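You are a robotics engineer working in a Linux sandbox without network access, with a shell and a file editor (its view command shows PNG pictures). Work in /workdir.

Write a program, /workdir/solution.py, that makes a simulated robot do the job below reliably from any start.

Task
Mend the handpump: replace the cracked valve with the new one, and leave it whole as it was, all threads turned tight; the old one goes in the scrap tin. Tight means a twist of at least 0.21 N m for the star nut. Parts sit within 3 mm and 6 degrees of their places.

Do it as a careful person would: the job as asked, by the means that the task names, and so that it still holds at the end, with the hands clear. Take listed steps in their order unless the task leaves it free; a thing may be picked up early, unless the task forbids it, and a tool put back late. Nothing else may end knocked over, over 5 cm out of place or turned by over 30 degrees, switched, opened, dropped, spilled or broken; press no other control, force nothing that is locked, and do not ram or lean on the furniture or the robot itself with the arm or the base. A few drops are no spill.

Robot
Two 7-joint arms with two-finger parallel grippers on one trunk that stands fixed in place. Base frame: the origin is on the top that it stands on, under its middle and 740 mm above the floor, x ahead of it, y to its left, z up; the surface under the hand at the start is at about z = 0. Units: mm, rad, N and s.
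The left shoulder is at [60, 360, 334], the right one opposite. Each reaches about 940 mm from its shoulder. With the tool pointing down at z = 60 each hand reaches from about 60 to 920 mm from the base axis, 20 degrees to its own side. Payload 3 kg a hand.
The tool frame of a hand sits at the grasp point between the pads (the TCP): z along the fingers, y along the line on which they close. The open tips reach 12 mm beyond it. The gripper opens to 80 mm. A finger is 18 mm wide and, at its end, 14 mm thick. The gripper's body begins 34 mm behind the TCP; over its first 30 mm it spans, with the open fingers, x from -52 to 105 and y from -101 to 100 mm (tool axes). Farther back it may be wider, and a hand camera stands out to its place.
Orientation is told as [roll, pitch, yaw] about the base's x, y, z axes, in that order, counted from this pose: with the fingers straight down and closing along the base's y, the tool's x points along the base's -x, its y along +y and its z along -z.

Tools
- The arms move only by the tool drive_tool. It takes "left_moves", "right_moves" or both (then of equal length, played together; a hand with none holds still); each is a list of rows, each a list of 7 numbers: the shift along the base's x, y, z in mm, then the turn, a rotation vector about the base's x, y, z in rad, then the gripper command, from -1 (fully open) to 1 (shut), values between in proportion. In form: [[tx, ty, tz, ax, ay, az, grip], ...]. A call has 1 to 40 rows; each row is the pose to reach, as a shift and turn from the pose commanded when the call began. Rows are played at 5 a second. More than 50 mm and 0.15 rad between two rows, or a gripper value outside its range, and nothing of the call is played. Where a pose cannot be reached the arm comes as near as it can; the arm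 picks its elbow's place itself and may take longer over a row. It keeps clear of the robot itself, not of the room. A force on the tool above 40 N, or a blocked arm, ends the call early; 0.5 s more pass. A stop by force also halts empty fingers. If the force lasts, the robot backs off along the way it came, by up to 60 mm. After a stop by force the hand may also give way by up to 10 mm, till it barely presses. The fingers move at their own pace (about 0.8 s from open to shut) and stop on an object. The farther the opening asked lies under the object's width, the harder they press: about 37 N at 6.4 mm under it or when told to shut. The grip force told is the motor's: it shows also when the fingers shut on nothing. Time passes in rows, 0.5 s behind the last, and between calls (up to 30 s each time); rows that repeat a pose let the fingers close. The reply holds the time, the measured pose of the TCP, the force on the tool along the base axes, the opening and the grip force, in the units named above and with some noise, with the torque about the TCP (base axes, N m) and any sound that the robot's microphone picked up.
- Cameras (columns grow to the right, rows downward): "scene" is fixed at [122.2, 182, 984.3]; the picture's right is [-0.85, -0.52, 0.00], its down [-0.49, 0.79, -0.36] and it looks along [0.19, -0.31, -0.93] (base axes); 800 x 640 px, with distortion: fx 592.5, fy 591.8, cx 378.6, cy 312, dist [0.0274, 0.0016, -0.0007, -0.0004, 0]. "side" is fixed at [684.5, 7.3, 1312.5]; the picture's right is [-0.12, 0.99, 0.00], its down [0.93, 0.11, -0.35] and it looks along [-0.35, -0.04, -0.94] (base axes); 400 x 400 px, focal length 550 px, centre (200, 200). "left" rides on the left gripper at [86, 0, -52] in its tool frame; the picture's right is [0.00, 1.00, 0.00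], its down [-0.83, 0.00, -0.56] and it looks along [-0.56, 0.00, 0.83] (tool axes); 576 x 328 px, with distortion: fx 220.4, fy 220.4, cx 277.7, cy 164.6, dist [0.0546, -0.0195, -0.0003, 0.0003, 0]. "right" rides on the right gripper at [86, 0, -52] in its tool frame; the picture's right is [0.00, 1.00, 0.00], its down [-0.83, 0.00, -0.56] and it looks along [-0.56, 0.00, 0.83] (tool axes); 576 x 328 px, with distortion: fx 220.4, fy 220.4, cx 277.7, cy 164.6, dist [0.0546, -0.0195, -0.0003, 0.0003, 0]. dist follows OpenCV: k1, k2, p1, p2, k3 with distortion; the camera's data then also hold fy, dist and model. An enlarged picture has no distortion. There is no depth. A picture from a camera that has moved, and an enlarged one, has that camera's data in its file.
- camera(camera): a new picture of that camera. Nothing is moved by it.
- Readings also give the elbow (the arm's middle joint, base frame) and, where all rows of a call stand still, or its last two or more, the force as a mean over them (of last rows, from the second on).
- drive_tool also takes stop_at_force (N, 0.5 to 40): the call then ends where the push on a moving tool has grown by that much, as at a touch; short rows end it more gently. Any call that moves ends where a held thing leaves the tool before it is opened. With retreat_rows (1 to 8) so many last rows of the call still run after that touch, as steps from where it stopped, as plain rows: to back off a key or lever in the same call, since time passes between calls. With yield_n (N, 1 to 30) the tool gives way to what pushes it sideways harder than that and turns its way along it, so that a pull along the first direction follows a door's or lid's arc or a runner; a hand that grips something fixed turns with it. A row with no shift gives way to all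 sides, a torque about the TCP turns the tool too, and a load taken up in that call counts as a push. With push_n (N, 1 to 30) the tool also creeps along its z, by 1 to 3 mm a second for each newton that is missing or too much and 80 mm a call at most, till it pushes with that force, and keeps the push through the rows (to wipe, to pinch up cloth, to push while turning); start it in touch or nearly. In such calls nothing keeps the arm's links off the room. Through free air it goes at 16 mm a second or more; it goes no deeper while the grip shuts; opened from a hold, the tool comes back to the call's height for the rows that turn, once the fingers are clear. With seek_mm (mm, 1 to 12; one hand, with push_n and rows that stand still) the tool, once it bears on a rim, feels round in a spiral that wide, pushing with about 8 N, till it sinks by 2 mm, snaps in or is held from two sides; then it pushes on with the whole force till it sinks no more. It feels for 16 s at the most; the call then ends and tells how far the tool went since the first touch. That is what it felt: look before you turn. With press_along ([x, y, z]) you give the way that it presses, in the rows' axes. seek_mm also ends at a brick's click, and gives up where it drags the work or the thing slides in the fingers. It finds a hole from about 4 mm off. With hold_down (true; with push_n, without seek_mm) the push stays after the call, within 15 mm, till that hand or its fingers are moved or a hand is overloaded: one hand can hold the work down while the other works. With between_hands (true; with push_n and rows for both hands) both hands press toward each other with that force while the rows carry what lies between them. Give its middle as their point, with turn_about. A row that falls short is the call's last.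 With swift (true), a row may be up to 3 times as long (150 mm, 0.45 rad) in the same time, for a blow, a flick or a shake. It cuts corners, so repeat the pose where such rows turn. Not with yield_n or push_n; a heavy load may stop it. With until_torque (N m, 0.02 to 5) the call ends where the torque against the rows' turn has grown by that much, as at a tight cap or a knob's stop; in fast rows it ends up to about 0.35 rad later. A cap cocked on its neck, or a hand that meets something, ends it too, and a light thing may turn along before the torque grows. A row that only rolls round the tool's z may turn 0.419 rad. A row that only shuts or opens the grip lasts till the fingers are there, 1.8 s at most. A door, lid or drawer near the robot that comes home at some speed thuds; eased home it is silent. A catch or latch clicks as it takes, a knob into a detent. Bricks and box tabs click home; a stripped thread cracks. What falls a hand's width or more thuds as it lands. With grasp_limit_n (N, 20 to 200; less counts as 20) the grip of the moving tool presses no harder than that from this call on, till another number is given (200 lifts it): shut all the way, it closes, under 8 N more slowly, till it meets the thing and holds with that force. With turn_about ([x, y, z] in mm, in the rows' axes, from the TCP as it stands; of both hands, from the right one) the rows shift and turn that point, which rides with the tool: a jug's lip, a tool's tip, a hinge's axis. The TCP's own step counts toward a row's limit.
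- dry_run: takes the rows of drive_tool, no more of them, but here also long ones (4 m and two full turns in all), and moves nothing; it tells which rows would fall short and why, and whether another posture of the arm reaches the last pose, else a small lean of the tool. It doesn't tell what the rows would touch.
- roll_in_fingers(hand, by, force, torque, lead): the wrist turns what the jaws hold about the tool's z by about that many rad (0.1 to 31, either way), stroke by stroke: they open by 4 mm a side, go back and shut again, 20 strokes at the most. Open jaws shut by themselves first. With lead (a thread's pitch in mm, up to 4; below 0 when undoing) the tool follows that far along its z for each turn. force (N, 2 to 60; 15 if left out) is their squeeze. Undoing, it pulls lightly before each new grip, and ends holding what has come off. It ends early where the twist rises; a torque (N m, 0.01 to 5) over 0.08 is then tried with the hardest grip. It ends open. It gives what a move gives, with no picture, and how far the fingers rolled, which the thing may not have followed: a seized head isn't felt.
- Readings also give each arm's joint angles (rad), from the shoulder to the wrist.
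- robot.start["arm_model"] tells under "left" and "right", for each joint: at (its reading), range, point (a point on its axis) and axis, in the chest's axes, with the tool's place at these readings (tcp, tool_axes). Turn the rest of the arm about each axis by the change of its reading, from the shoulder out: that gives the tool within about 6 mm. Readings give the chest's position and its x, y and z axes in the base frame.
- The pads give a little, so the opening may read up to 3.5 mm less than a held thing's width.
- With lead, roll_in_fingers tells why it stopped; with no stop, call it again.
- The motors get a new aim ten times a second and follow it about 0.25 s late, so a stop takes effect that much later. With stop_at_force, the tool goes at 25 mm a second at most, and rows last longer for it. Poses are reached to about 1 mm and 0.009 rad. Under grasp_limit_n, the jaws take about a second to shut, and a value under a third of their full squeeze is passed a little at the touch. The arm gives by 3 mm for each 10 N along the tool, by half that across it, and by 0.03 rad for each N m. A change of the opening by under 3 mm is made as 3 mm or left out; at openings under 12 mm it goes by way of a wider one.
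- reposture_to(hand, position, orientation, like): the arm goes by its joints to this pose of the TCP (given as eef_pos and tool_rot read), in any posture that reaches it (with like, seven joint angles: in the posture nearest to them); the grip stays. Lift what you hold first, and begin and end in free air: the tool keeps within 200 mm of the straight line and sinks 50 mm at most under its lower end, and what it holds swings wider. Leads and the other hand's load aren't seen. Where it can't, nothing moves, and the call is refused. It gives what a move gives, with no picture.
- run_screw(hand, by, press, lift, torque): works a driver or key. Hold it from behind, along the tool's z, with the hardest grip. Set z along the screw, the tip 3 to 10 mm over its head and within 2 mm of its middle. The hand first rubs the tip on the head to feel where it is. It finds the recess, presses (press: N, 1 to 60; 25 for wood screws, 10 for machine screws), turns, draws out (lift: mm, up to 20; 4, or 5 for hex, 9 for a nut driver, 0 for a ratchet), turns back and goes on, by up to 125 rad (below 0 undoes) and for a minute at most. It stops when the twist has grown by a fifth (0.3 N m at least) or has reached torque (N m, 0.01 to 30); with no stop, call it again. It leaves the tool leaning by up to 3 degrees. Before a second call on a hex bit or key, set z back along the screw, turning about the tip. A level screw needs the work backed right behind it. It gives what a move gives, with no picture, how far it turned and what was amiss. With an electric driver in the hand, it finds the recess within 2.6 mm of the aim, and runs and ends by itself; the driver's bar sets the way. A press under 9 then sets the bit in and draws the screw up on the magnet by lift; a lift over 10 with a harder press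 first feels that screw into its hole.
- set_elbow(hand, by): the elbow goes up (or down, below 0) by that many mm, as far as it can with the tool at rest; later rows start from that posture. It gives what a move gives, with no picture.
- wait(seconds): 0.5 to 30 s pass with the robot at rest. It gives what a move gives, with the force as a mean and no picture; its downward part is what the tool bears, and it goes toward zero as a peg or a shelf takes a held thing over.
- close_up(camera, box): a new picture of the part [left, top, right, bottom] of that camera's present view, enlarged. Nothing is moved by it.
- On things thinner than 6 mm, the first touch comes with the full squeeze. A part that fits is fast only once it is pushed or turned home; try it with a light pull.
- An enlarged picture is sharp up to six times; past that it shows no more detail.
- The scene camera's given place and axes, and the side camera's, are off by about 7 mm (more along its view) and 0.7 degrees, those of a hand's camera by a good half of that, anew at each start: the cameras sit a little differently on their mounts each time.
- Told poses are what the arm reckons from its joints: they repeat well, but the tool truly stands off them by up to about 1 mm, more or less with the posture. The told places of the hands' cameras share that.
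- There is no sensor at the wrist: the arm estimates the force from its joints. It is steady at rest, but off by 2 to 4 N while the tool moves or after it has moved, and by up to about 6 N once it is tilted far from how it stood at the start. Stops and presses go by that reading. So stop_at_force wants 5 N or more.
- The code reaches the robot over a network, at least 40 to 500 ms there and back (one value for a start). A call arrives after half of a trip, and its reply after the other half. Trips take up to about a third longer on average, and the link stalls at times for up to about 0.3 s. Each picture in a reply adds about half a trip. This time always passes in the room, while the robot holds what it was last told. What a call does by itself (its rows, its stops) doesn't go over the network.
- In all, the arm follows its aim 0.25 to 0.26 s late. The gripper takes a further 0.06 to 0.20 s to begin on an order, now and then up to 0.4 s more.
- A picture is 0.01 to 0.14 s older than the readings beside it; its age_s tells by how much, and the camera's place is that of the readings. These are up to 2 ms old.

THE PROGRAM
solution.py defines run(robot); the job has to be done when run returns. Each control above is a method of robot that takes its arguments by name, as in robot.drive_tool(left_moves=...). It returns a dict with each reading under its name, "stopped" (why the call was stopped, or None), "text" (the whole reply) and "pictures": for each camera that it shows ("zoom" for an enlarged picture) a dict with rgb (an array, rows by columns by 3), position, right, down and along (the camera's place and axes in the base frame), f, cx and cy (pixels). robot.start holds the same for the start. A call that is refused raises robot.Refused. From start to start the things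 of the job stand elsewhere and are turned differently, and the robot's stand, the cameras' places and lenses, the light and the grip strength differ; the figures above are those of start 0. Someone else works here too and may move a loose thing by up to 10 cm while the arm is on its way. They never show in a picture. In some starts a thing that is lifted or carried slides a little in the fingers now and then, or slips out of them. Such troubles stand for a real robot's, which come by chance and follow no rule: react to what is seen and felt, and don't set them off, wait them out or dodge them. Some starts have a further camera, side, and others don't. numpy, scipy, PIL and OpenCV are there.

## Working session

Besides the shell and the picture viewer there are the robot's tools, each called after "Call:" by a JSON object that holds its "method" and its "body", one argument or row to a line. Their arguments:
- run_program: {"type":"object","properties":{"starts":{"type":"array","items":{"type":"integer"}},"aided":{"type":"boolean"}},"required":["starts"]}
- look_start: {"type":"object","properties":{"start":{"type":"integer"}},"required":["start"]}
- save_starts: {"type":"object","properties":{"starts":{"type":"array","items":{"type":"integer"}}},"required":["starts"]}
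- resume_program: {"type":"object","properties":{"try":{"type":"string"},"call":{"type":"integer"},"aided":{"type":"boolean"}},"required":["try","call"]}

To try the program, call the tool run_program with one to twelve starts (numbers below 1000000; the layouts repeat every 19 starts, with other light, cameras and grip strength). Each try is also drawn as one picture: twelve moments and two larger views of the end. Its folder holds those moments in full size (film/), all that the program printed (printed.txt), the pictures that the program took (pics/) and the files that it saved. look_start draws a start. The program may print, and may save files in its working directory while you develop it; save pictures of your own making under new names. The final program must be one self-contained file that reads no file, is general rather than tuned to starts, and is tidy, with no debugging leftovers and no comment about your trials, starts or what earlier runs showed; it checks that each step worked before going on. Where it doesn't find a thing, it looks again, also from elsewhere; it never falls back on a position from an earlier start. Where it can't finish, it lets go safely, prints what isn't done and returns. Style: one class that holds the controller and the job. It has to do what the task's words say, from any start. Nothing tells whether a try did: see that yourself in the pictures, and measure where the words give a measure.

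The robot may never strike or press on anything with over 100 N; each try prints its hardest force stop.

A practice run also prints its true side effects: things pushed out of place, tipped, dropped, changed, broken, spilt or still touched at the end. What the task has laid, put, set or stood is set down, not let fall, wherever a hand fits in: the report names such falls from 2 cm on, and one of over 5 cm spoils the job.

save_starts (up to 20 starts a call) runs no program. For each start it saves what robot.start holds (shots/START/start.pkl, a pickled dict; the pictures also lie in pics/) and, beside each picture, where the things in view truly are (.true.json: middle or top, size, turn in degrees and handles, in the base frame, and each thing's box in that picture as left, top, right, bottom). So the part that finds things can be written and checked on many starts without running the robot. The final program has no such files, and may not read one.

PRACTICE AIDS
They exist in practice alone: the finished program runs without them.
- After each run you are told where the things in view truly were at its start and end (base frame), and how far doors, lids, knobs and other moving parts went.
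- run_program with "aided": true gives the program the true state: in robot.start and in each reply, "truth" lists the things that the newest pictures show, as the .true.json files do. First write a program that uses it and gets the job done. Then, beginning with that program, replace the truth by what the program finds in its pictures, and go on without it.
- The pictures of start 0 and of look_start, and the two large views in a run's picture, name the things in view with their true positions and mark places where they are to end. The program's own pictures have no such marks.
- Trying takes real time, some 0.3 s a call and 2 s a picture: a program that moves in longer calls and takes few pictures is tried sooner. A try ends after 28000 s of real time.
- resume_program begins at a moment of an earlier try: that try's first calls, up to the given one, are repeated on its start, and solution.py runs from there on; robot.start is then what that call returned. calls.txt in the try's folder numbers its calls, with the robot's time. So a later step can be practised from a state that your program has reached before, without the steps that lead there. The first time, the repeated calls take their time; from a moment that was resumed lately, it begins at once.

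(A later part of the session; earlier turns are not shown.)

Call:
{"method": "resume_program", "body": {
  "try": "032_start2015",
  "call": 541,
  "aided": true
}}

```text
start 2015: the program ran to its end; ended at 1605 s after 140 calls; force stops 0; side effects: none; picture: runs/035_start2015/film.png
truly, at the start (base frame, mm): new valve middle [275.0, 189.0, 11.0], turned 95.0 degrees; pump barrel middle [258.0, 50.0, 122.0], turned -90.0 degrees; star nut middle [278.0, 122.0, 72.0], turned -90.0 degrees; star nut middle [278.0, -22.0, 72.0], turned -90.0 degrees; pump scrap top [251.0, -158.0, 4.0], turned -3.0 degrees; leaflet middle [542.0, -10.0, 133.0], turned -85.0 degrees; clay pot middle [578.0, -510.0, 43.0], turned -90.0 degrees; twine spool middle [598.0, 590.0, 36.0], turned -90.0 degrees; scrap tin middle [251.0, -158.0, 15.0], turned -3.0 degrees
truly, at the end (base frame, mm): pump barrel middle [259.0, 50.0, 122.0], turned -90.0 degrees; star nut middle [278.0, -22.0, 72.0], turned -177.0 degrees; star nut middle [385.0, -22.0, 8.0], turned 53.0 degrees; cracked valve middle [250.0, -157.0, 15.0], turned -93.0 degrees; pump scrap top [251.0, -158.0, 4.0], turned -3.0 degrees; scrap tin middle [251.0, -158.0, 15.0], turned -3.0 degrees; leaflet middle [542.0, -10.0, 133.0], turned -85.0 degrees; twine spool middle [598.0, 590.0, 36.0], turned -90.0 degrees
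```

```bash
cd /workdir; grep -v '^$' runs/035_start2015/printed.txt | sed 's/  */ /g' | cut -c1-200
```

```text
fast 0.03 (30.9 18) 0.06 | 0.14 (30.9 18) 0.18 | 0.09 (30.9 18) 0.01 | 0.05 (30.7 18) 0.01 | 
-0.03 (30.0 18) -0.08 | 0.10 (30.0 18) -0.00 | 0.19 (30.0 18) 0.15 | -0.05 (30.0 18) 0.15 | 
-0.03 (30.9 18) -0.00 | -0.02 (30.9 19) -0.04 | -0.13 (30.9 18) 0.03 | 0.19 (30.7 18) 0.04 | 
0.38 (30.0 17) 0.04 | 0.48 (30.7 20) 0.11 | 0.01 (30.4 17) 0.03 | 0.41 (30.0 18) 0.10 | 
0.21 (30.0 18) 0.03 | 0.28 (30.7 21) -0.07 | 0.18 (30.7 17) 0.06 | -0.01 (30.0 19) 0.08 | 
-0.04 (30.0 18) 0.06 | 0.25 (30.7 21) -0.03 | -0.01 (30.7 19) -0.01 | 0.16 (30.0 18) -0.08 | 
0.06 (30.0 18) 0.10 | 0.37 (30.4 20) 0.04 | 0.12 (30.7 18) 0.03 | -0.05 (30.0 17) -0.04 | 
-0.04 (30.0 17) -0.05 | 0.46 (30.7 20) 0.14 | 0.23 (30.7 18) 0.05 | 0.24 (30.0 18) 0.00 | 
LOOSEN right
0.01 | -0.20 -0.27 -0.28 -0.20 -0.02 -0.11 -0.17 -0.00 0.03 0.03 0.19 0.05 -0.01 -0.06 | empty 26.7 0.1
#140 t1605 end
```

```bash
cd /workdir/dev; wc -l core.py tail.py; cat mk.sh; sed -n 1,400p core.py
```

```text
 1527 core.py
  160 tail.py
 1687 total
#!/bin/bash
# mk.sh [script.py]: practice build
cd /workdir/dev && python - "$1" <<'P'
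import sys
t=open('tail.py').read()
if sys.argv[1]: t=t.replace('#SCRIPT',open(sys.argv[1]).read())
open('/workdir/solution.py','w').write(open('core.py').read()+t)
P
python -m py_compile /workdir/solution.py && echo built
"""Mends the handpump: nuts and barrel off, valves swapped, barrel and nuts back on.

Each thing is a set of convex solids. The hand cameras find it by its colours and then by its
edges, and the same solids keep the hands clear of it. A thing's place is a 4 x 4 frame with its
origin in the middle of its foot. A hand's pose is [x, y, z, yaw, tilt, roll]: yaw and roll give the
line on which the jaws close, and a positive tilt about it leans the wrist toward the hand's camera.
"""
import contextlib
import heapq
import itertools

import cv2
import numpy as np
from scipy.optimize import differential_evolution
from scipy.spatial import ConvexHull
from scipy.spatial.transform import Rotation

rad = np.radians
SIDE = {"right": -1, "left": 1}
DOWN = np.diag([-1.0, 1.0, -1.0])
UP = np.eye(6)[2]
PAD = np.array([0.0, 0.0, 5.5])     # the point of the pads that is put on a part's axis
CAMERA = np.array([[0, -0.8269, -0.5624, 86.4], [1, 0, 0, 0], [0, -0.5624, 0.8269, -52], [0, 0, 0, 1]])  # in the tool
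IN_REACH = "every row is in reach"
GENTLY = {"step": 5, "stop_at_force": 15}
FAR = 60.0                          # distances are not measured beyond this
WRIST = 52.0                        # the radius of its housings
GREEN, RED, ORANGE, BROWN, GREY, BORE = range(1, 7)
WORKSPACE = (330, 0, 70), (400, 580, 90)    # its middle and half its size
LOOKOUTS = (380, 300, 90), (330, 210, 40), (420, 400, 20), (420, 230, 130)
STANDBYS = (440, 500, 60), (480, 460, 30), (500, 400, 45)

STUD_Y = 72.0                       # the pump's measures, in the frame of its base
SEAT_Z, BARREL_Z, NUT_Z = 50.0, 54.0, 64.0
THREAD, PITCH = 7.7, 1.25           # a nut's travel from tight to free, and per turn
TIN_FLOOR = 4.0
NUT_TILT = rad(25)                  # keeps the hand off the barrel
LIGHT, SLACK = 27.0, 39.0           # openings that hold a nut lightly, and that let it go
STROKE = rad(45)
STROKES = int(THREAD / PITCH * 2 * np.pi / STROKE)
TIGHT = 0.21                        # N m
TWIST_ERROR = 0.19                  # N m, the most by which a reading is off


# ---------------------------------------------------------------- geometry

def turn(yaw, tilt=0.0, roll=0.0):
    (c, ct, cr), (s, st, sr) = np.cos([yaw, tilt, roll]), np.sin([yaw, tilt, roll])
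    return np.array([[c, -s * cr, s * sr], [s, c * cr, -c * sr], [0, sr, cr]]) @ [[ct, 0, -st], [0, 1, 0], [st, 0, ct]]


def frame(point, rot=np.eye(3)):
    at = np.eye(4)
    at[:3, :3], at[:3, 3] = rot, point[:3]
    return at


def put(at, points):
    return np.asarray(points, float) @ at[:3, :3].T + at[:3, 3]


def nudge(at, step, pivot):
    """The frame shifted by step[:3] and turned about the pivot by step[3:]."""
    rot = cv2.Rodrigues(np.array(step[3:], float))[0]
    return frame(pivot + step[:3] + rot @ (at[:3, 3] - pivot), rot @ at[:3, :3])


def spun(at, angle):
    return at @ frame(np.zeros(3), turn(angle))


def wrap(angle):
    return (angle + np.pi) % (2 * np.pi) - np.pi


def heading(at):
    return np.arctan2(at[1, 0], at[0, 0])


def slant(at):
    return np.arccos(np.clip(at[2, 2], -1, 1))


def tool_frame(pose):
    return frame(pose, turn(*pose[3:]) @ DOWN)


def backed(pose, length):
    """The pose drawn back along the fingers."""
    return pose + [*length * turn(*pose[3:])[:, 2], 0, 0, 0]


def pad_pose(point, yaw, tilt, roll=0.0):
    return backed(np.array([*point, yaw, tilt, roll]), PAD[2])


def wrist_points(hand, pose):
    """The middles of balls that hold the wrist and the forearm's end, wherever the arm puts its elbow."""
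    axis, back = turn(*pose[3:])[:, 2], backed(pose, 207)[:3]
    forearms = np.array([turn(swing) @ ([60, 360 * SIDE[hand], 600] - back) for swing in (-0.5, 0, 0.5)])
    forearms, across = (ways / np.linalg.norm(ways, axis=1)[:, None] for ways in (forearms, np.cross(forearms, axis)))
    wrists = back + 88 * np.cross(axis, across)
    return np.vstack([wrists + side * across + length * forearms for side in (-75, 0, 75) for length in (0, 120)])


def high_pose(hand, ahead, aside, yaw):
    return np.array([ahead, aside * SIDE[hand], 345, -SIDE[hand] * rad(yaw), 0, 0])


def trace(poses, step, swing):
    """Poses along the straight legs between the given ones, without the first."""
    path = []
    for a, b in zip(poses, poses[1:]):
        n = int(max(np.linalg.norm(b[:3] - a[:3]) / step, (np.hypot(*(b - a)[3:5]) + abs(b[5] - a[5])) / swing)) + 1
        path += [a + (b - a) * k / n for k in range(1, n + 1)]
    return path


def detours(start, goal):
    """Ways between two poses, short and low ones first: straight, over the top, or round by the table's middle."""
    top, ways = max(start[2], goal[2]), [[goal]]
    for z in [(start[2] + goal[2]) / 2 - 1, top] + [z for z in (90, 130, 180, 240, 300, 360) if z > top + 20]:
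        a, b = start + UP * (z - start[2]), goal + UP * (z - goal[2])
        vias = [np.array([x, *via[1:]]) for x in (270, 360) for via in ((a + b) / 2, (a + 5 * b) / 6, a)]
        if z < top:
            ways += [[via, goal] for via in vias]
        else:
            ways += [[a + (b - a) * share, goal] for share in (0.2, 0.4, 0.6, 0.8)]
            ways += [[a, b, goal]] + [[a, via, b, goal] for via in vias]
    return sorted(ways, key=lambda way: np.linalg.norm(np.diff([start, *way], axis=0)[:, :3] * [1, 1, 1.5], axis=1).sum())


def cheapest(options, extra):
    """Gives (cost, ...) options by rising cost, adding an extra cost that is worked out only when it matters."""
    waiting = []
    for rank, (cost, *rest) in enumerate(sorted(options, key=lambda option: option[0]) + [(np.inf,)]):
        while waiting and waiting[0][0] <= cost:
            total, _, option = heapq.heappop(waiting)
            yield total, *option
        if cost == np.inf:
            return
        cost += extra(*rest)
        if cost < np.inf:
            heapq.heappush(waiting, (cost, rank, rest))


# ---------------------------------------------------------------- shapes

def ring(radius, z, x=0.0, y=0.0, n=24):
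    a = np.arange(n) * 2 * np.pi / n
    return np.stack([x + radius * np.cos(a), y + radius * np.sin(a), np.full(n, float(z))], 1)


def hoop(radius, x, z, lean):
    return ring(radius, 0, n=12) @ turn(0, -rad(lean)).T + [x, 0, z]


def lens(wide, tip, z):
    return np.vstack([ring(wide, z), ring(tip, z, y=STUD_Y), ring(tip, z, y=-STUD_Y)])


def box(low, high):
    return np.array(list(itertools.product(*zip(low, high))), float)


def solid(colour, *points):
    points = np.vstack(points)
    hull = ConvexHull(points)
    return {"colour": colour, "points": points[hull.vertices], "low": points.min(0), "high": points.max(0),
            "planes": np.unique(hull.equations.round(4), axis=0)}


def depth_outside(piece, points):
    return (points @ piece["planes"][:, :3].T + piece["planes"][:, 3]).max(1)


def shape(solids, marks=(), grips=(), tips=()):
    """marks: closed curves that show as edges; grips: (height on the axis, width); tips: slants at which it tips over."""
    points = np.vstack([piece["points"] for piece in solids])
    return {"solids": solids, "marks": list(marks), "grips": grips, "tips": tips, "points": points,
            "middle": (points.min(0) + points.max(0)) / 2, "size": np.ptp(points, axis=0).max() / 2}


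def skin(model, step):
    """Points on the surface, about a step apart."""
    found = []
    for piece in model["solids"]:
        grid = np.array(list(itertools.product(*[np.linspace(a, b, int((b - a) / step) + 2)
                                                 for a, b in zip(piece["low"], piece["high"])])))
        found += [piece["points"], grid[np.abs(depth_outside(piece, grid) + step / 2) < step / 2 + 0.1]]
    found = np.vstack(found)
    return found[np.unique((found / 5).round(), axis=0, return_index=True)[1]]


def joined(members):
    return shape([solid(p["colour"], p["points"] + shift) for model, shift in members for p in model["solids"]],
                 [mark + shift for model, shift in members for mark in model["marks"]])


def valve(disc, knob):
    return shape([solid(disc, ring(32, 0, n=36), ring(32, 3.2, n=36)),
                  solid(knob, ring(9.9, 3.2), ring(10.5, 19.5), ring(9.7, 21))],
                 [ring(9.7, 21)], [(14.5, 22), (17.5, 22), (1.6, 64)], (1.25, 2.8))


def fingers(gap):
    half = gap / 2
    pad = np.array([[9, half + y, z] for y, z in ((-0.3, -5.6), (9.3, -5.6), (9.3, 9.4), (-0.3, 9.4))])
    tip = box((-9, half - 0.3, -5.6), (9, half + 14.2, 9.4))
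    stem = np.vstack([box((-10, half + 7, -7), (10, half + 17, -6.5)), box((-12, half + 8, -45), (12, half + 32, -26))])
    return shape([solid(0, p * [1, s, 1]) for p in (tip, stem) for s in (1, -1)], [pad, pad * [1, -1, 1]])


NUT = shape([solid(RED, ring(15.4, 3.8), ring(15.4, 14.7), ring(14.6, 16)), solid(RED, ring(8.5, 0), ring(8.5, 4.5))],
            [ring(14.6, 16), ring(4.3, 16), ring(4.3, 0)], [(12, 31), (3.5, 31)], (0.9, 1.87))
BARREL = shape([solid(GREEN, lens(42.8, 16.7, 0), lens(43.4, 17.3, 1.6), lens(43.4, 17.3, 7), lens(42, 16, 10)),
                solid(GREEN, ring(28, 5, n=36), ring(28.3, 135, n=36)),
                solid(GREEN, hoop(10.8, -20, 92, 90), hoop(10.8, -57, 92, 90)),
                solid(GREEN, hoop(10.8, -57, 92, 90), hoop(10.8, -67, 86.7, 45), hoop(10.8, -75.3, 66, 0)),
                solid(GREEN, box((20, -9, 101), (45, 9, 135))),
                solid(BORE, ring(28.3, 135, n=36), ring(28.3, 135.1, n=36)), solid(BORE, ring(22.5, 0), ring(22.5, 0.1))],
               [ring(22.5, 135, n=36), ring(4.2, 10, y=STUD_Y), ring(4.2, 10, y=-STUD_Y)],
               [(106, 57), (121, 57), (127, 57), (68, 57), (54, 57), (38, 57)], (0.6,))
BARREL_RESTS = {0: [0], 28: range(0, 360, 60), 60: [-21, 21], 88: [-159, 159], 112: [-117, -58, 58, 117], 180: [0]}  # tilt: spins
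BASE = shape([solid(GREEN, box((-74.5, -58.8, 0), (54.5, 58.8, 6.6))), solid(GREEN, ring(30, 3), ring(30, 42)),
              solid(GREEN, lens(43.2, 17, 40.6), lens(43.2, 17, 49.2)),
              solid(ORANGE, hoop(10.8, 25, 24, 90), hoop(10.8, 74, 24, 90)),
              *[solid(0, ring(4, 49, y=y, n=8), ring(3.5, 77, y=y, n=8)) for y in (STUD_Y, -STUD_Y)]],
             [ring(37.1, 52.6, n=36)])
SHEET = box((0, -210, 0), (3, 210, 297)) @ turn(0, -rad(27)).T + [0, 0, 1.4]
SHAPES = {
    "left nut": NUT, "right nut": NUT, "barrel": BARREL, "base": BASE,
    "old valve": valve(BROWN, GREEN), "new valve": valve(ORANGE, ORANGE),
    "pump": joined([(BASE, [0, 0, 0]), (BARREL, [0, 0, BARREL_Z]), *[(NUT, [0, y, NUT_Z]) for y in (STUD_Y, -STUD_Y)]]),
    "tin": shape([solid(GREY, box(low, high)) for low, high in (
        ((-65, -50, 0), (65, 50, 2)), ((-65, -50, 0), (-62, 50, 30)), ((62, -50, 0), (65, 50, 30)),
        ((-65, -50, 0), (65, -47, 30)), ((-65, 47, 0), (65, 50, 30)))]),
    "leaflet": shape([solid(0, SHEET), solid(0, box((10, -160, 0), (193, 160, 1)), box((105, -160, 200), (110, 160, 201)))]),
    "bench": shape([solid(0, box((405, -900, 0), (500, 900, 1000))),     # the wall, and what stands in its corners
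                    *[solid(0, box((240, y - 90, 0), (405, y + 90, 90))) for y in (-580, 580)]]),
    "robot": shape([solid(0, ring(52, 0), ring(52, 1000)), solid(0, box((-65, -30, 80), (85, 30, 135))),
                    *[solid(0, box((-94, y - 95, 0), (132, y + 95, 60))) for y in (-360, 360)],
                    *[solid(0, ring(72, 0, 60, y), ring(72, 420, 60, y)) for y in (-360, 360)]])}
LOOKS = dict(SHAPES, leaflet=shape([solid(GREY, SHEET)]),
             tin=shape([solid(GREY, [[0, 0, 0]], *[ring(8, 30, x, y) for x in (-56.5, 56.5) for y in (-41.5, 41.5)])]))
LOOSE = ("barrel", "old valve", "new valve", "left nut", "right nut")
SKINS = {name: skin(SHAPES[name], 11) for name in LOOSE}
PALM = skin(shape([solid(0, box((-21, -102, -60), (21, 102, -34)), box((-32, -102, -100), (32, 102, -70))),
                   solid(0, box((-52, -18, -82), (-28, 18, -46))),
                   solid(0, box((72, -14, -86), (92, 14, -51)), box((92, -14, -86), (107, 14, -66))),
                   solid(0, box((-48, -128, -155), (15, -45, -108))),
                   solid(0, ring(46, -106), ring(54, -260))]), 17)
FINGER = np.vstack([box((-9, 0, z), (9, 14, z + 6)) for z in (-6, 6)] + [box((-10, 9, -34), (10, 28, -20)), [[0, 0, 12]]])


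def finger_points(gap):
    one = FINGER + [0, gap / 2, 0]
    return np.vstack([one, one * [1, -1, 1]])


def jaw_sweep(width):
    """Points that fill the room through which the fingers come in and shut on a part of that width."""
    one = np.array(list(itertools.product((-9, 0, 9), width / 2 + np.linspace(3, 25, 4), np.linspace(-34, 12, 7))))
    return np.vstack([one, one * [1, -1, 1]])


def distance(points, things):
    """The least distance from the points to the (shape, frame) pairs."""
    least = FAR
    for model, at in things:
        local = (points - at[:3, 3]) @ at[:3, :3]
        low, high = local.min(0) - least, local.max(0) + least
        for piece in model["solids"]:
            if (piece["low"] < high).all() and (piece["high"] > low).all():
                margin = max(least, 0)
                near = local[((local > piece["low"] - margin) & (local < piece["high"] + margin)).all(1)]
                least = min(least, depth_outside(piece, near).min(initial=FAR))
    return least


def middle(model, at):
    return put(at, model["middle"])


def lowest(model, at):
    return (model["points"] @ at[2, :3]).min() + at[2, 3]


def clear_gap(name, width):
    """The opening that lets go of a part."""
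    return min(80, width + (23 if name == "barrel" else 12))


def upright_tilt(held):
    """The hand's tilt at which the held part is upright."""
    return np.arctan2(-held[0, 2], -held[2, 2])


def holding_pose(model, held, point, *angles):
    """The hand's pose that sets the held part down on the point."""
    at = tool_frame([0, 0, 0, *angles]) @ held
    foot = at[:2, 3] if slant(at) < 0.4 else middle(model, at)[:2]
    return np.array([*(point - np.array([*foot, lowest(model, at)])), *angles])


def gripped(pose, at, height):
    """A part's frame in the tool once the jaws have centred and squared it."""
    held = np.linalg.inv(tool_frame(pose)) @ at
    point, axis = put(held, [0, 0, height]), held[:3, 2]
    return nudge(held, np.array([0, -point[1], 0, *np.cross(axis, axis * [1, 0, 1])]), point)


def jaw_lines(at):
    """(yaw, roll) of lines across a part's axis, among them its own y axis and the level one."""
    spins = np.arange(24) * np.pi / 12
    if slant(at) > 0:
        spins = np.append(spins + np.arctan2(-at[2, 1], at[2, 0]) % (np.pi / 12), [0, np.pi])
    lines = np.outer(np.sin(spins), at[:3, 0]) + np.outer(np.cos(spins), at[:3, 1])
    return [(np.arctan2(-x, y) + turns, np.arcsin(z)) for x, y, z in lines if abs(z) < 0.72
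            for turns in (-2 * np.pi, 0, 2 * np.pi)]


# ---------------------------------------------------------------- pictures

def read_picture(picture):
    """A picture without its distortion, as Lab colours and as tone (log R/G, log B/G, log G)."""
    f, centre, rgb = picture["f"], np.array([picture["cx"], picture["cy"]]), picture["rgb"]
    if np.any(picture.get("dist", 0)):
        given, plain = (np.array([[f, 0, centre[0]], [0, fy, centre[1]], [0, 0, 1]]) for fy in (picture["fy"], f))
        maps = cv2.initUndistortRectifyMap(given, np.array(picture["dist"], float), None, plain, rgb.shape[1::-1], cv2.CV_32FC1)
        rgb = cv2.remap(rgb, *maps, cv2.INTER_LINEAR, borderMode=cv2.BORDER_REPLICATE)
    rgb = rgb.astype(np.float32)
    red, green, blue = np.log(cv2.GaussianBlur(rgb, (0, 0), 0.8) + 4).transpose(2, 0, 1)
    return {"told": frame(picture["position"], np.array([picture[axis] for axis in ("right", "down", "along")], float).T),
            "f": f, "centre": centre, "tone": np.dstack([red - green, blue - green, green]),
            "lab": cv2.GaussianBlur(cv2.cvtColor(rgb / 255, cv2.COLOR_RGB2Lab), (0, 0), 0.8)}


def project(view, points):
    seen = (points - view["eye"][:3, 3]) @ view["eye"][:3, :3]
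    return seen[..., :2] / np.maximum(seen[..., 2:], 8) * view["f"] + view["centre"]


def scale_at(view, point):
    """Pixels per mm."""
    return view["f"] / max(30, (point - view["eye"][:3, 3]) @ view["eye"][:3, 2])


def sample(image, pixels, outside=0):
    pixels = pixels.astype(np.float32)
    return cv2.remap(image, pixels[..., 0], pixels[..., 1], cv2.INTER_LINEAR, borderValue=(outside,) * 3)


def fill(image, pixels, value):
    cv2.fillConvexPoly(image, cv2.convexHull((pixels * 8).astype(np.int32)), value, shift=3)


def colour_evidence(tone):
    """For each colour from -1 (surely not) to 1; tone is counted from the table's. Black may be the barrel's bore."""
    u, v, light = tone.transpose(2, 0, 1)
    red = (u + 0.6 * v - 0.3) / 0.08
    return np.clip([0 * u, np.maximum((-0.2 - u) / 0.06, np.minimum(0, (-2.2 - light) / 0.3)), red,
                    np.minimum((u - v - 0.38) / 0.1, -red),
                    np.min([(-0.8 - light) / 0.2, (u + 0.02) / 0.05, -red, (v + 0.3) / 0.1], 0),
                    np.minimum((v - u - 0.11) / 0.05, (u + 0.25) / 0.06), np.maximum(0, (-1.5 - light) / 0.3)], -1, 1)


def cover(view, points, size):
    """The pixels that a convex solid covers, also where it reaches behind the camera."""
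    mask, depth = np.zeros(size[::-1], np.uint8), (points - view["eye"][:3, 3]) @ view["eye"][:3, 2] - 8
    front, back = depth > 0, depth <= 0
    if front.any():
        share = depth[front, None] / (depth[front, None] - depth[back])
        cuts = points[front, None] + (points[back] - points[front, None]) * share[..., None]
        fill(mask, project(view, np.vstack([points[front], cuts.reshape(-1, 3)])).clip(-4000, 4000), 1)
    return cv2.dilate(mask, np.ones((3, 3))) > 0


def weigh(view, model, others, point=None):
    """A copy of the view with the evidence for a shape; a smaller one if the shape is known to be near a point.

    Things of the same colour give no evidence for it, and things in front of it little against it.
    """
    extent = 36 if point is None else scale_at(view, point) * model["size"]
    away = np.inf if point is None else np.linalg.norm(point - view["eye"][:3, 3])
    shrink = max(1, extent / 36)
    size = (round(view["tone"].shape[1] / shrink), round(view["tone"].shape[0] / shrink))
    small = dict(view, f=view["f"] / shrink, centre=(view["centre"] + 0.5) / shrink - 0.5)
    evidence = colour_evidence(cv2.resize(view["tone"], size, interpolation=cv2.INTER_AREA))
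    for other, at in others:
        for piece in other["solids"]:
            mask = cover(small, put(at, piece["points"]), size)
            if depth_outside(piece, put(np.linalg.inv(at), view["eye"][None, :3, 3]))[0] < away - model["size"] / 2:
                evidence[:, mask] = np.maximum(evidence[:, mask], 0 if other is view["fingers"] else -0.2)
            for colour in [piece["colour"]] if 0 < piece["colour"] < BORE else range(GREEN, BORE):
                evidence[colour][mask] = np.minimum(evidence[colour][mask], 0.15)
    if model is LOOKS["leaflet"]:
        evidence[GREY] = np.maximum(evidence[GREY], evidence[GREEN])
    return dict(small, evidence=evidence, area=(extent / shrink) ** 2)
```

```bash
cd /workdir/dev; sed -n 400,800p core.py
```

```text
def overlap(model, at, view):
    """The evidence inside a shape's outline less that just outside it; and how far that inside agrees (-1 to 1)."""
    pieces = [(put(at, piece["points"]), piece["colour"]) for piece in model["solids"] if piece["colour"]]
    pieces.sort(key=lambda p: -np.sum((p[0].mean(0) - view["eye"][:3, 3]) ** 2))
    pixels = [project(view, points) for points, _ in pieces]
    size, every = view["evidence"].shape[:0:-1], np.vstack(pixels)
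    low, high = np.clip(every.min(0) - 5, 0, size).astype(int), np.clip(every.max(0) + 7, 0, size).astype(int)
    if (high <= low).any():
        return 0.0, 0.0
    label = np.zeros((high - low)[::-1], np.uint8)
    for outline, (_, colour) in zip(pixels, pieces):
        fill(label, outline - low, colour)
    window = view["evidence"][:, low[1]:high[1], low[0]:high[0]]
    inside = np.take_along_axis(window, label[None], 0)
    border = (cv2.dilate(label, np.ones((11, 11))) > 0) & (cv2.dilate(label, np.ones((5, 5))) == 0)
    total = float(inside.sum() - 2 * (window[model["solids"][0]["colour"]][border] - 0.15).clip(0).sum())
    return total, total / (np.abs(inside).sum() + 10)


def peaks(model, views, height, count):
    """The places at that height where the views agree best on the shape's colours."""
    grid = np.mgrid[-40:660:5, -560:561:5, height:height + 1].reshape(3, 140, -1).transpose(1, 2, 0)
    colours = list({piece["colour"] for piece in model["solids"]} - {BORE})
    heat = sum(sample(view["evidence"][colours].max(0), project(view, grid)) for view in views)
    blur = model["size"] / 10
    heat = cv2.GaussianBlur(heat, (0, 0), blur) - cv2.GaussianBlur(heat, (0, 0), 2 * blur)
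    top = (heat == cv2.dilate(heat, np.ones((9, 9)))) & (heat > 0.02)
    return list(grid[top][np.argsort(-heat[top])[:count]])


def attitudes(model, point, loose):
    """Frames of a shape with its middle at the point, in all the ways that it may stand, lean or lie."""
    headings = np.arange(18) * np.pi / 9
    if not loose:
        rots = [turn(yaw) for yaw in headings]
    elif model is BARREL:
        rots = [turn(yaw, rad(tilt)) @ turn(rad(spin)) for yaw in headings for tilt, spins in BARREL_RESTS.items() for spin in spins]
    else:
        rots = [turn(0), turn(0, np.pi)] + [turn(yaw, rad(tilt)) for yaw in headings for tilt in (25, 58, 90, 140)]
    return [frame(point - rot @ model["middle"], rot) for rot in rots]


def grounded(model, at, moves):
    """The frame raised out of the table; or set on it, if the moves keep its height."""
    height = lowest(model, at)
    return frame(at[:3, 3] - [0, 0, min(height, 0) if moves[:, 2].any() else height], at[:3, :3])


def climb(score, at, moves, pivot, tries, rng):
    """A random search with shrinking steps for the frame with the best score."""
    best, at = score(at)
    for size in np.geomspace(1, 0.06, tries):
        step = size * (rng.normal(size=len(moves)) * (rng.random(len(moves)) < 0.55)) @ moves
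        value, trial = score(nudge(at, step, put(at, pivot)))
        if value > best:
            best, at = value, trial
    return best, at


def hidden(points, eye, things):
    covered = np.zeros(len(points), bool)
    for model, at in things:
        local, source = put(np.linalg.inv(at), points), put(np.linalg.inv(at), eye)
        for piece in model["solids"]:
            normals, offsets = piece["planes"][:, :3], piece["planes"][:, 3] + 0.25
            a, b = local @ normals.T + offsets, normals @ source + offsets
            share = a / np.where(a == b, 1e-9, a - b)
            covered |= np.where(a > b, share, 0).max(1).clip(0) < np.where(a <= b, share, 1).min(1).clip(max=1)
    return covered


def edge_points(model, at, view, blockers):
    """Points (in the shape's frame) on its visible outlines and marks, and the normals in the picture."""
    curves = [piece["points"][cv2.convexHull(project(view, put(at, piece["points"])).astype(np.float32),
                                             returnPoints=False).ravel()] for piece in model["solids"]] + model["marks"]
    a, b = np.vstack(curves), np.vstack([np.roll(curve, -1, 0) for curve in curves])
    along = project(view, put(at, b)) - project(view, put(at, a))
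    length = np.linalg.norm(along, axis=1).clip(1e-6, 1500)
    ends = np.cumsum(length)
    spots = np.arange(1, ends[-1], np.clip(ends[-1] / 300, 2, 8))
    k = np.searchsorted(ends, spots)
    points = b[k] + (a[k] - b[k]) * ((ends[k] - spots) / length[k])[:, None]
    normals = along[k, ::-1] * [-1, 1] / np.linalg.norm(along[k], axis=1, keepdims=True).clip(1e-6)
    pixels = project(view, put(at, points))
    keep = ((pixels > 12) & (pixels < np.array(view["lab"].shape[1::-1]) - 12)).all(1)
    keep[keep] = ~hidden(put(at, points[keep]), view["eye"][:3, 3], [(model, at)] + blockers)
    return points[keep], normals[keep]


def nearest_edges(view, pixels, normals, reach):
    """How far along each normal the likeliest edge lies, and how clear it is (0 to 1)."""
    steps = np.arange(-int(reach) - 3, int(reach) + 4.0)
    lines = pixels[:, None] + steps[:, None] * normals[:, None]
    profile = sum(sample(view["lab"], lines + side * normals[:, None, ::-1] * [-1, 1]) for side in (-2, 0, 2)) / 3
    slope = np.linalg.norm((profile[:, 2:] - profile[:, :-2]) * [0.6, 1, 1], axis=2)
    before, here, after, steps = slope[:, :-2], slope[:, 1:-1], slope[:, 2:], steps[2:-2]
    strength = here * (here >= before) * (here >= after)
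    best = np.arange(len(pixels)), (np.sqrt(strength) * np.exp(-0.5 * (steps / reach) ** 2)).argmax(1)
    bend = np.minimum(before[best] - 2 * here[best] + after[best], -1e-6)
    return steps[best[1]] + np.clip(0.5 * (before[best] - after[best]) / bend, -0.5, 0.5), np.clip(strength[best] / 6, 0, 1)


def fit_edges(place, count, reaches):
    """Fits unknowns of unit spread to edges. place(x) lists (shape, frame, view, blockers).

    Returns the unknowns and the share of the outlines that lies on edges in the pictures.
    """
    x, share = np.zeros(count), 0.0
    for reach in reaches:
        found, limits, weights, hits = {}, [], [], []
        for k, (model, at, view, blockers) in enumerate(place(x)):
            points, normals = edge_points(model, at, view, blockers)
            if len(points) >= 8:
                pixels, scale = project(view, put(at, points)), scale_at(view, put(at, points).mean(0))
                error = 0.5 + 0.25 * scale
                shift, clear = nearest_edges(view, pixels, normals, max(2, reach * scale))
                found[k] = points, normals / error, pixels + normals * shift[:, None]
                weights.append(clear * min(1, 40 / len(points)))
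                limits.append(np.full(len(points), max(1, 0.3 * reach * scale / error)))
                hits.append((np.abs(shift) < 1.6 * error) * np.minimum(1, 1.6 * clear))
        if not found:
            return x, 0.0
        weights, limits, share = np.concatenate(weights), np.concatenate(limits), np.concatenate(hits).mean()

        def misses(unknowns):
            return np.concatenate([((project(view, put(at, found[k][0])) - found[k][2]) * found[k][1]).sum(1)
                                   for k, (_, at, view, _) in enumerate(place(unknowns)) if k in found])
        miss, step = misses(x), np.zeros(count)
        slope = np.stack([(misses(x + 0.01 * unit) - miss) / 0.01 for unit in np.eye(count)], 1)
        for k in range(6):
            weight = weights / (1 + ((miss + slope @ step) / (limits * max(1, 3 - k))) ** 2)
            step = -np.linalg.solve(slope.T @ (slope * weight[:, None]) + np.eye(count), slope.T @ (weight * miss) + x)
        x = x + step
    return x, share


def standing(shift, spin=0.0):
    """Moves of a thing that keeps its height and stays upright."""
    return np.diag([shift, shift, 0, 0, 0, spin])[[0, 1, 5]]


def tumbling(shift, spin):
    return np.diag([shift] * 3 + [spin] * 3)


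# ---------------------------------------------------------------- the controller and the job

class Mender:
    def __init__(self, robot):
        self.robot, self.now = robot, robot.start
        self.rng = np.random.default_rng(0)
        self.where = {"robot": np.eye(4)}               # the frames of the things that stand
        self.load = {}                                  # hand: (name, frame in the tool, width)
        self.mount = {hand: CAMERA for hand in SIDE}    # how each camera truly sits in its tool
        self.shift = {hand: np.zeros(3) for hand in SIDE}   # makes both arms agree on the pump's place
        self.bias = {hand: np.zeros(3) for hand in SIDE}    # makes a tool's readings agree with its camera's
        self.table_tone, self.overview, self.usual = {}, [], {}
        self.threaded = {hand + " nut" for hand in SIDE}
        self.refusals, self.mishaps = {}, []
        self.pose = {hand: np.zeros(6) for hand in SIDE}
        self.aim, self.opening = {}, {hand: self.gap(hand) for hand in SIDE}
        for hand in SIDE:
            self.take_reading(hand)

    # ------------------------------------------------------------ moving

    def gap(self, hand):
        return self.now[hand + "_finger_gap"]

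    def tool(self, hand):
        return frame(self.now[hand + "_eef_pos"] + self.bias[hand] + self.shift[hand],
                     Rotation.from_euler("xyz", self.now[hand + "_tool_rot"]).as_matrix() @ DOWN)

    def take_reading(self, hand, at=None):
        """Counts further moves from the measured pose."""
        at, yaw = self.tool(hand) if at is None else at, self.pose[hand][3]
        yaw += wrap(np.arctan2(-at[0, 1], at[1, 1]) - yaw)
        tilt, roll = np.arctan2(-at[2, 0], -at[2, 2]), np.arcsin(at[2, 1])
        self.aim[hand], self.pose[hand] = at, np.array([*at[:3, 3], yaw, tilt, roll])

    def rows(self, hand, steps):
        aim = self.aim[hand]
        return [[*map(float, pose[:3] - aim[:3, 3]),
                 *map(float, Rotation.from_matrix(tool_frame(pose)[:3, :3] @ aim[:3, :3].T).as_rotvec()),
                 float(np.clip(1 - gap / 40, -1, 1))] for pose, gap in steps]

    def play(self, hand, steps, **options):
        """Plays (pose, opening) steps; False if they were stopped. Raises if the load is lost."""
        while steps:
            count = 1
            while count < min(40, len(steps)) and abs(steps[count][0][3] - self.pose[hand][3]) < 2.6:
                count += 1
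            self.now = self.robot.drive_tool(**{hand + "_moves": self.rows(hand, steps[:count])}, **options)
            (pose, self.opening[hand]), steps = steps[count - 1], steps[count:]
            self.aim[hand], self.pose[hand] = tool_frame(pose), pose.copy()
            stopped = self.now["stopped"]
            if stopped:
                self.take_reading(hand)
            if hand in self.load and (self.gap(hand) < self.load[hand][2] - 8 or "left the tool" in (stopped or "")):
                raise RuntimeError("the %s has left the fingers" % self.load.pop(hand)[0])
            if stopped:
                return False
        return True

    def move(self, hand, *poses, gap=None, step=40.0, rest=0, **options):
        path = trace([self.pose[hand], *poses], step, 0.135) + [poses[-1]] * rest
        return self.play(hand, [(pose, self.opening[hand] if gap is None else gap) for pose in path], **options)

    def grip(self, hand, gap):
        self.play(hand, [(self.pose[hand], gap)] * 2)
        return self.gap(hand)

    def arrive(self, hand, *poses, gap=None, gently=False):
        """Moves through the poses, gently where room is scarce. Backs up and raises unless it gets to the last one."""
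        path = trace([self.pose[hand], *poses], 25 if hand in self.load else 40, 0.135)
        points, passed = np.vstack([PALM, finger_points(self.gap(hand))]), [self.pose[hand]]
        legs = list(zip([self.pose[hand], *path], path))
        for scarce, part in itertools.groupby(legs, lambda leg: gently or self.room(np.linspace(*leg, 3)[1:], points) < 12):
            part = [end for _, end in part]
            passed += part
            done = self.move(hand, *part, gap=gap, rest=1, **(GENTLY if scarce else {"step": 41}))
            if done and np.linalg.norm(self.tool(hand)[:3, 3] - part[-1][:3]) > 1.5:
                self.take_reading(hand)
                done = self.move(hand, part[-1], **GENTLY)
            if not done or np.linalg.norm(self.tool(hand)[:3, 3] - part[-1][:3]) > 5:
                self.take_reading(hand)
                self.mishaps.append((hand, poses[-1]))
                trail = trace(passed, 5, 0.05)
                here = np.linalg.norm((trail - self.pose[hand]) * [1, 1, 1, 100, 100, 100], axis=1).argmin()
                self.move(hand, *trail[here::-1][:10], **GENTLY)
                raise RuntimeError("the %s hand was stopped on its way" % hand)

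    def unwind(self, hand):
        """Gives a free arm its usual posture again once its wrist has flipped or a joint is near its end."""
        joints = np.array(self.now[hand + "_joint angles"])
        if self.usual and (joints[5] < 0.15 or np.abs(joints[[0, 2, 4]]).max() > 2.5):
            self.move(hand, self.pose[hand] + UP * max(0, 345 - self.pose[hand][2]), **GENTLY)
            self.take_reading(hand)
            with contextlib.suppress(self.robot.Refused):
                self.now = self.robot.reposture_to(hand=hand, **self.usual[hand])
                self.pose[hand] = high_pose(hand, *LOOKOUTS[0])
                self.take_reading(hand)

    def touch_down(self, hand, pose):
        """Lowers the load until it bears; returns how far above the pose that is."""
        if self.move(hand, pose + 5 * UP, step=4, stop_at_force=12):
            self.move(hand, pose - 12 * UP, step=1.3, stop_at_force=8)
        self.take_reading(hand)
        return self.pose[hand][2] - pose[2]

    # ------------------------------------------------------------ planning

    def things(self, *skip):
        return [(SHAPES[name], at) for name, at in self.where.items() if name not in skip]

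    def room(self, poses, points, things=None):
        """The least distance of points that ride with the tool from the things and the table."""
        points = np.vstack([put(tool_frame(pose), points) for pose in poses])
        return min(points[:, 2].min(), distance(points, self.things() if things is None else things))

    def wrist_room(self, hand, poses):
        return distance(np.vstack([wrist_points(hand, pose) for pose in poses]), self.things("robot"))

    def strain(self, hand, pose):
        """How awkward a pose is for the arm; infinite where it is out of the question."""
        wrist = backed(pose, 207)[:3]
        reach = wrist - [60, 360 * SIDE[hand], 334]
        span = np.linalg.norm(reach)
        twist = abs(pose[3] - np.arctan2(reach[1], reach[0]) + SIDE[hand] * np.pi / 4)
        if not 225 < span < 800 or twist > 2.5:
            return np.inf
        outward = (pose[:2] - wrist[:2]) @ reach[:2] / np.linalg.norm(reach[:2]) / 207
        cramped = max(0, 410 - span, 280 - np.hypot(wrist[0] - 60, wrist[1] + 360 * SIDE[hand]), 190 - np.hypot(*wrist[:2]))
        mishaps = sum(np.linalg.norm((pose - bad) / [60, 60, 250, 1, 0.3, 0.3]) < 1 for which, bad in self.mishaps if which == hand)
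        return (cramped / 30 + max(0, span - 600) / 100 + 2 * max(0, twist - 1.3) + 0.2 * twist + 5 * mishaps
                + 2 * abs(pose[4]) + 3 * abs(pose[5]) + 8 * max(0, outward - 0.15))

    def crowding(self, hand, pose, gap, things, rise=60):
        """How tightly the hand sits among things at a pose, behind it and above it; infinite if it touches."""
        poses = [pose + height * UP for height in {0, 0.4 * rise, rise}] + [backed(pose, length) for length in (20, 45, 70, 95)]
        if self.room(poses, finger_points(gap), things) < 1.5 or things and self.wrist_room(hand, [pose]) < WRIST:
            return np.inf
        room = self.room(poses, PALM, things)
        return max(0, 25 - room) / 5 if room > 4 else np.inf

    def dry_run(self, hand, poses):
        steps = [(pose, self.opening[hand]) for pose in trace([self.pose[hand], *poses], 400, 1.5)]
        return self.robot.dry_run(**{hand + "_moves": self.rows(hand, steps)})["text"]

    def route(self, hand, goal, then=()):
        """Corners of a clear way to the goal, from where the arm can go on to the further poses."""
        points = np.vstack([PALM, finger_points(self.gap(hand))])
        if hand in self.load:
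            points = np.vstack([points, put(self.load[hand][1], SKINS[self.load[hand][0]])])
        least = min(4, self.room([self.pose[hand]], points)) - 1.5
        starts = itertools.takewhile(lambda pose: self.room([pose], points) > least, self.pose[hand] + np.outer(range(0, 70, 8), UP))
        start = max(starts, key=lambda pose: min(12, self.room([pose], points)))
        ends = max(1, min(self.room([start], points), self.room([goal], points)) - 1.5)
        wrist = min(WRIST, self.wrist_room(hand, [start, goal]) - 1.5)
        ways, refusals = [[start, *way] for way in detours(start, goal)], 0
        for need in sorted({min(ends, 20), min(ends, 6)}, reverse=True):
            for way in list(ways):
                path = trace(way, 20, 0.15)
                if (self.wrist_room(hand, path) >= wrist
                        and all(self.room(path[k:k + 3], points) >= need for k in range(0, len(path), 3))):
                    verdict = self.dry_run(hand, way + list(then))
                    if IN_REACH in verdict:
                        return way
                    ways, refusals = [other for other in ways if other is not way], refusals + 1
                    if refusals >= 10 or "no clear posture" in verdict:
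                        return None
        return None

    def travel(self, hand, goal, way=None):
        way = way or self.route(hand, goal)
        if way is None:
            raise RuntimeError("the %s hand has no clear way" % hand)
        self.arrive(hand, *way)

    def go(self, hand, goal):
        """Travels to the goal if there is a way to it."""
        if np.abs((self.pose[hand] - goal) * [1, 1, 1, 100, 100, 100]).max() < 3:
            return True
        way = self.route(hand, goal)
        if way:
            self.travel(hand, goal, way)
        return bool(way)

    def stand_by(self, hand):
        return any(self.go(hand, high_pose(hand, *post)) for post in STANDBYS)

    def make_way_for(self, hand):
        self.stand_by("left" if hand == "right" else "right")

    # ------------------------------------------------------------ seeing

    def view(self, hand, point=None, radius=0.0):
        """A picture of a hand's camera: whole, or enlarged about a point (None if that is out of view)."""
        if point is None:
            view = read_picture(self.robot.camera(camera=hand)["pictures"][hand])
        else:
            whole = dict(next(view for view in self.overview if view["hand"] == hand), eye=self.tool(hand) @ self.mount[hand])
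            pixel, size = project(whole, point), np.array(whole["lab"].shape[1::-1])
            if (pixel < 0).any() or (pixel > size).any():
                return None
            half = np.clip(radius * scale_at(whole, point), 28, size[1] / 2 - 4) * size / size[1]
            pixel = np.clip(pixel, half, size - half)
            part = [int(k) for k in (*(pixel - half), *(pixel + half))]
            view = read_picture(self.robot.close_up(camera=hand, box=part)["pictures"]["zoom"])
        tool = frame(self.shift[hand]) @ view["told"] @ np.linalg.inv(CAMERA)
        self.bias[hand] += tool[:3, 3] - self.tool(hand)[:3, 3]
        self.take_reading(hand, tool)
        table = self.table_tone.setdefault(hand, np.median(view["tone"][15:150, 200:380].reshape(-1, 3), axis=0))
        return dict(view, hand=hand, tool=tool, eye=tool @ self.mount[hand], tone=view["tone"] - table,
                    fingers=fingers(self.gap(hand)), load=self.load.get(hand))

    def blockers(self, name, view):
        """The (shape, frame) pairs that may hide a thing in a view; the fingers come last."""
        load = [(SHAPES[load[0]], view["tool"] @ load[1]) for load in [view["load"]] if load and load[0] != name]
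        return self.things(name) + load + [(view["fingers"], view["tool"])]

    def close_views(self, hand, name, at):
        view = self.view(hand, middle(SHAPES[name], at), SHAPES[name]["size"] * 1.15 + 14)
        return [view] if view else []

    def calibrate(self, hand, views, pump=None):
        """Finds how a camera sits on its hand, from the pads and from the pump; returns the pump's frame."""
        spread, moves = np.array([3, 3, 7, 0.005, 0.005, 0.005]), np.diag([4, 4, 1, 0, 0, 0.03])[[0, 1, 2, 5]]

        def unpack(x, error):
            return CAMERA @ nudge(error, x[:6] * spread, np.zeros(3)), pump is not None and nudge(pump, x[6:] @ moves, pump[:3, 3])

        def place(x, error):
            mount, at = unpack(x, error)
            items = []
            for view in views:
                view, grip = dict(view, eye=view["tool"] @ mount), view["fingers"]
                items.append((dict(grip, solids=grip["solids"][:2]), view["tool"], view, []))
                if pump is not None:
                    items.append((SHAPES["pump"], at, view, [(grip, view["tool"])] + self.things("base", "robot", *LOOSE)))
            return items
        starts, reaches = [np.linalg.inv(CAMERA) @ self.mount[hand]], (5, 4, 3, 2, 1.5, 1, 1)
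        if pump is None:
            guesses = itertools.product(range(-6, 7, 2), range(-6, 7, 3), range(-10, 11, 5))
            starts, reaches = [frame(guess) for guess in guesses], (2, 2, 1.5, 1, 1)
        fits = [(fit_edges(lambda x: place(x, error), 10, reaches), error) for error in starts]
        (x, share), error = max(fits, key=lambda fit: fit[0][1])
        if share < 0.35:
            raise RuntimeError("the %s camera's pictures do not fit the pads and the pump" % hand)
        self.mount[hand], at = unpack(x, error)
        for view in views:
            view["eye"] = view["tool"] @ self.mount[hand]
        return at

    def weighed(self, name, views, near):
        """The views with their evidence for a thing that is near that frame."""
        return [weigh(view, LOOKS[name], self.blockers(name, view), middle(LOOKS[name], near)) for view in views]

    def match(self, name, views, seeds, moves, keep=1, tries=120, pivot=None, settle=False):
```

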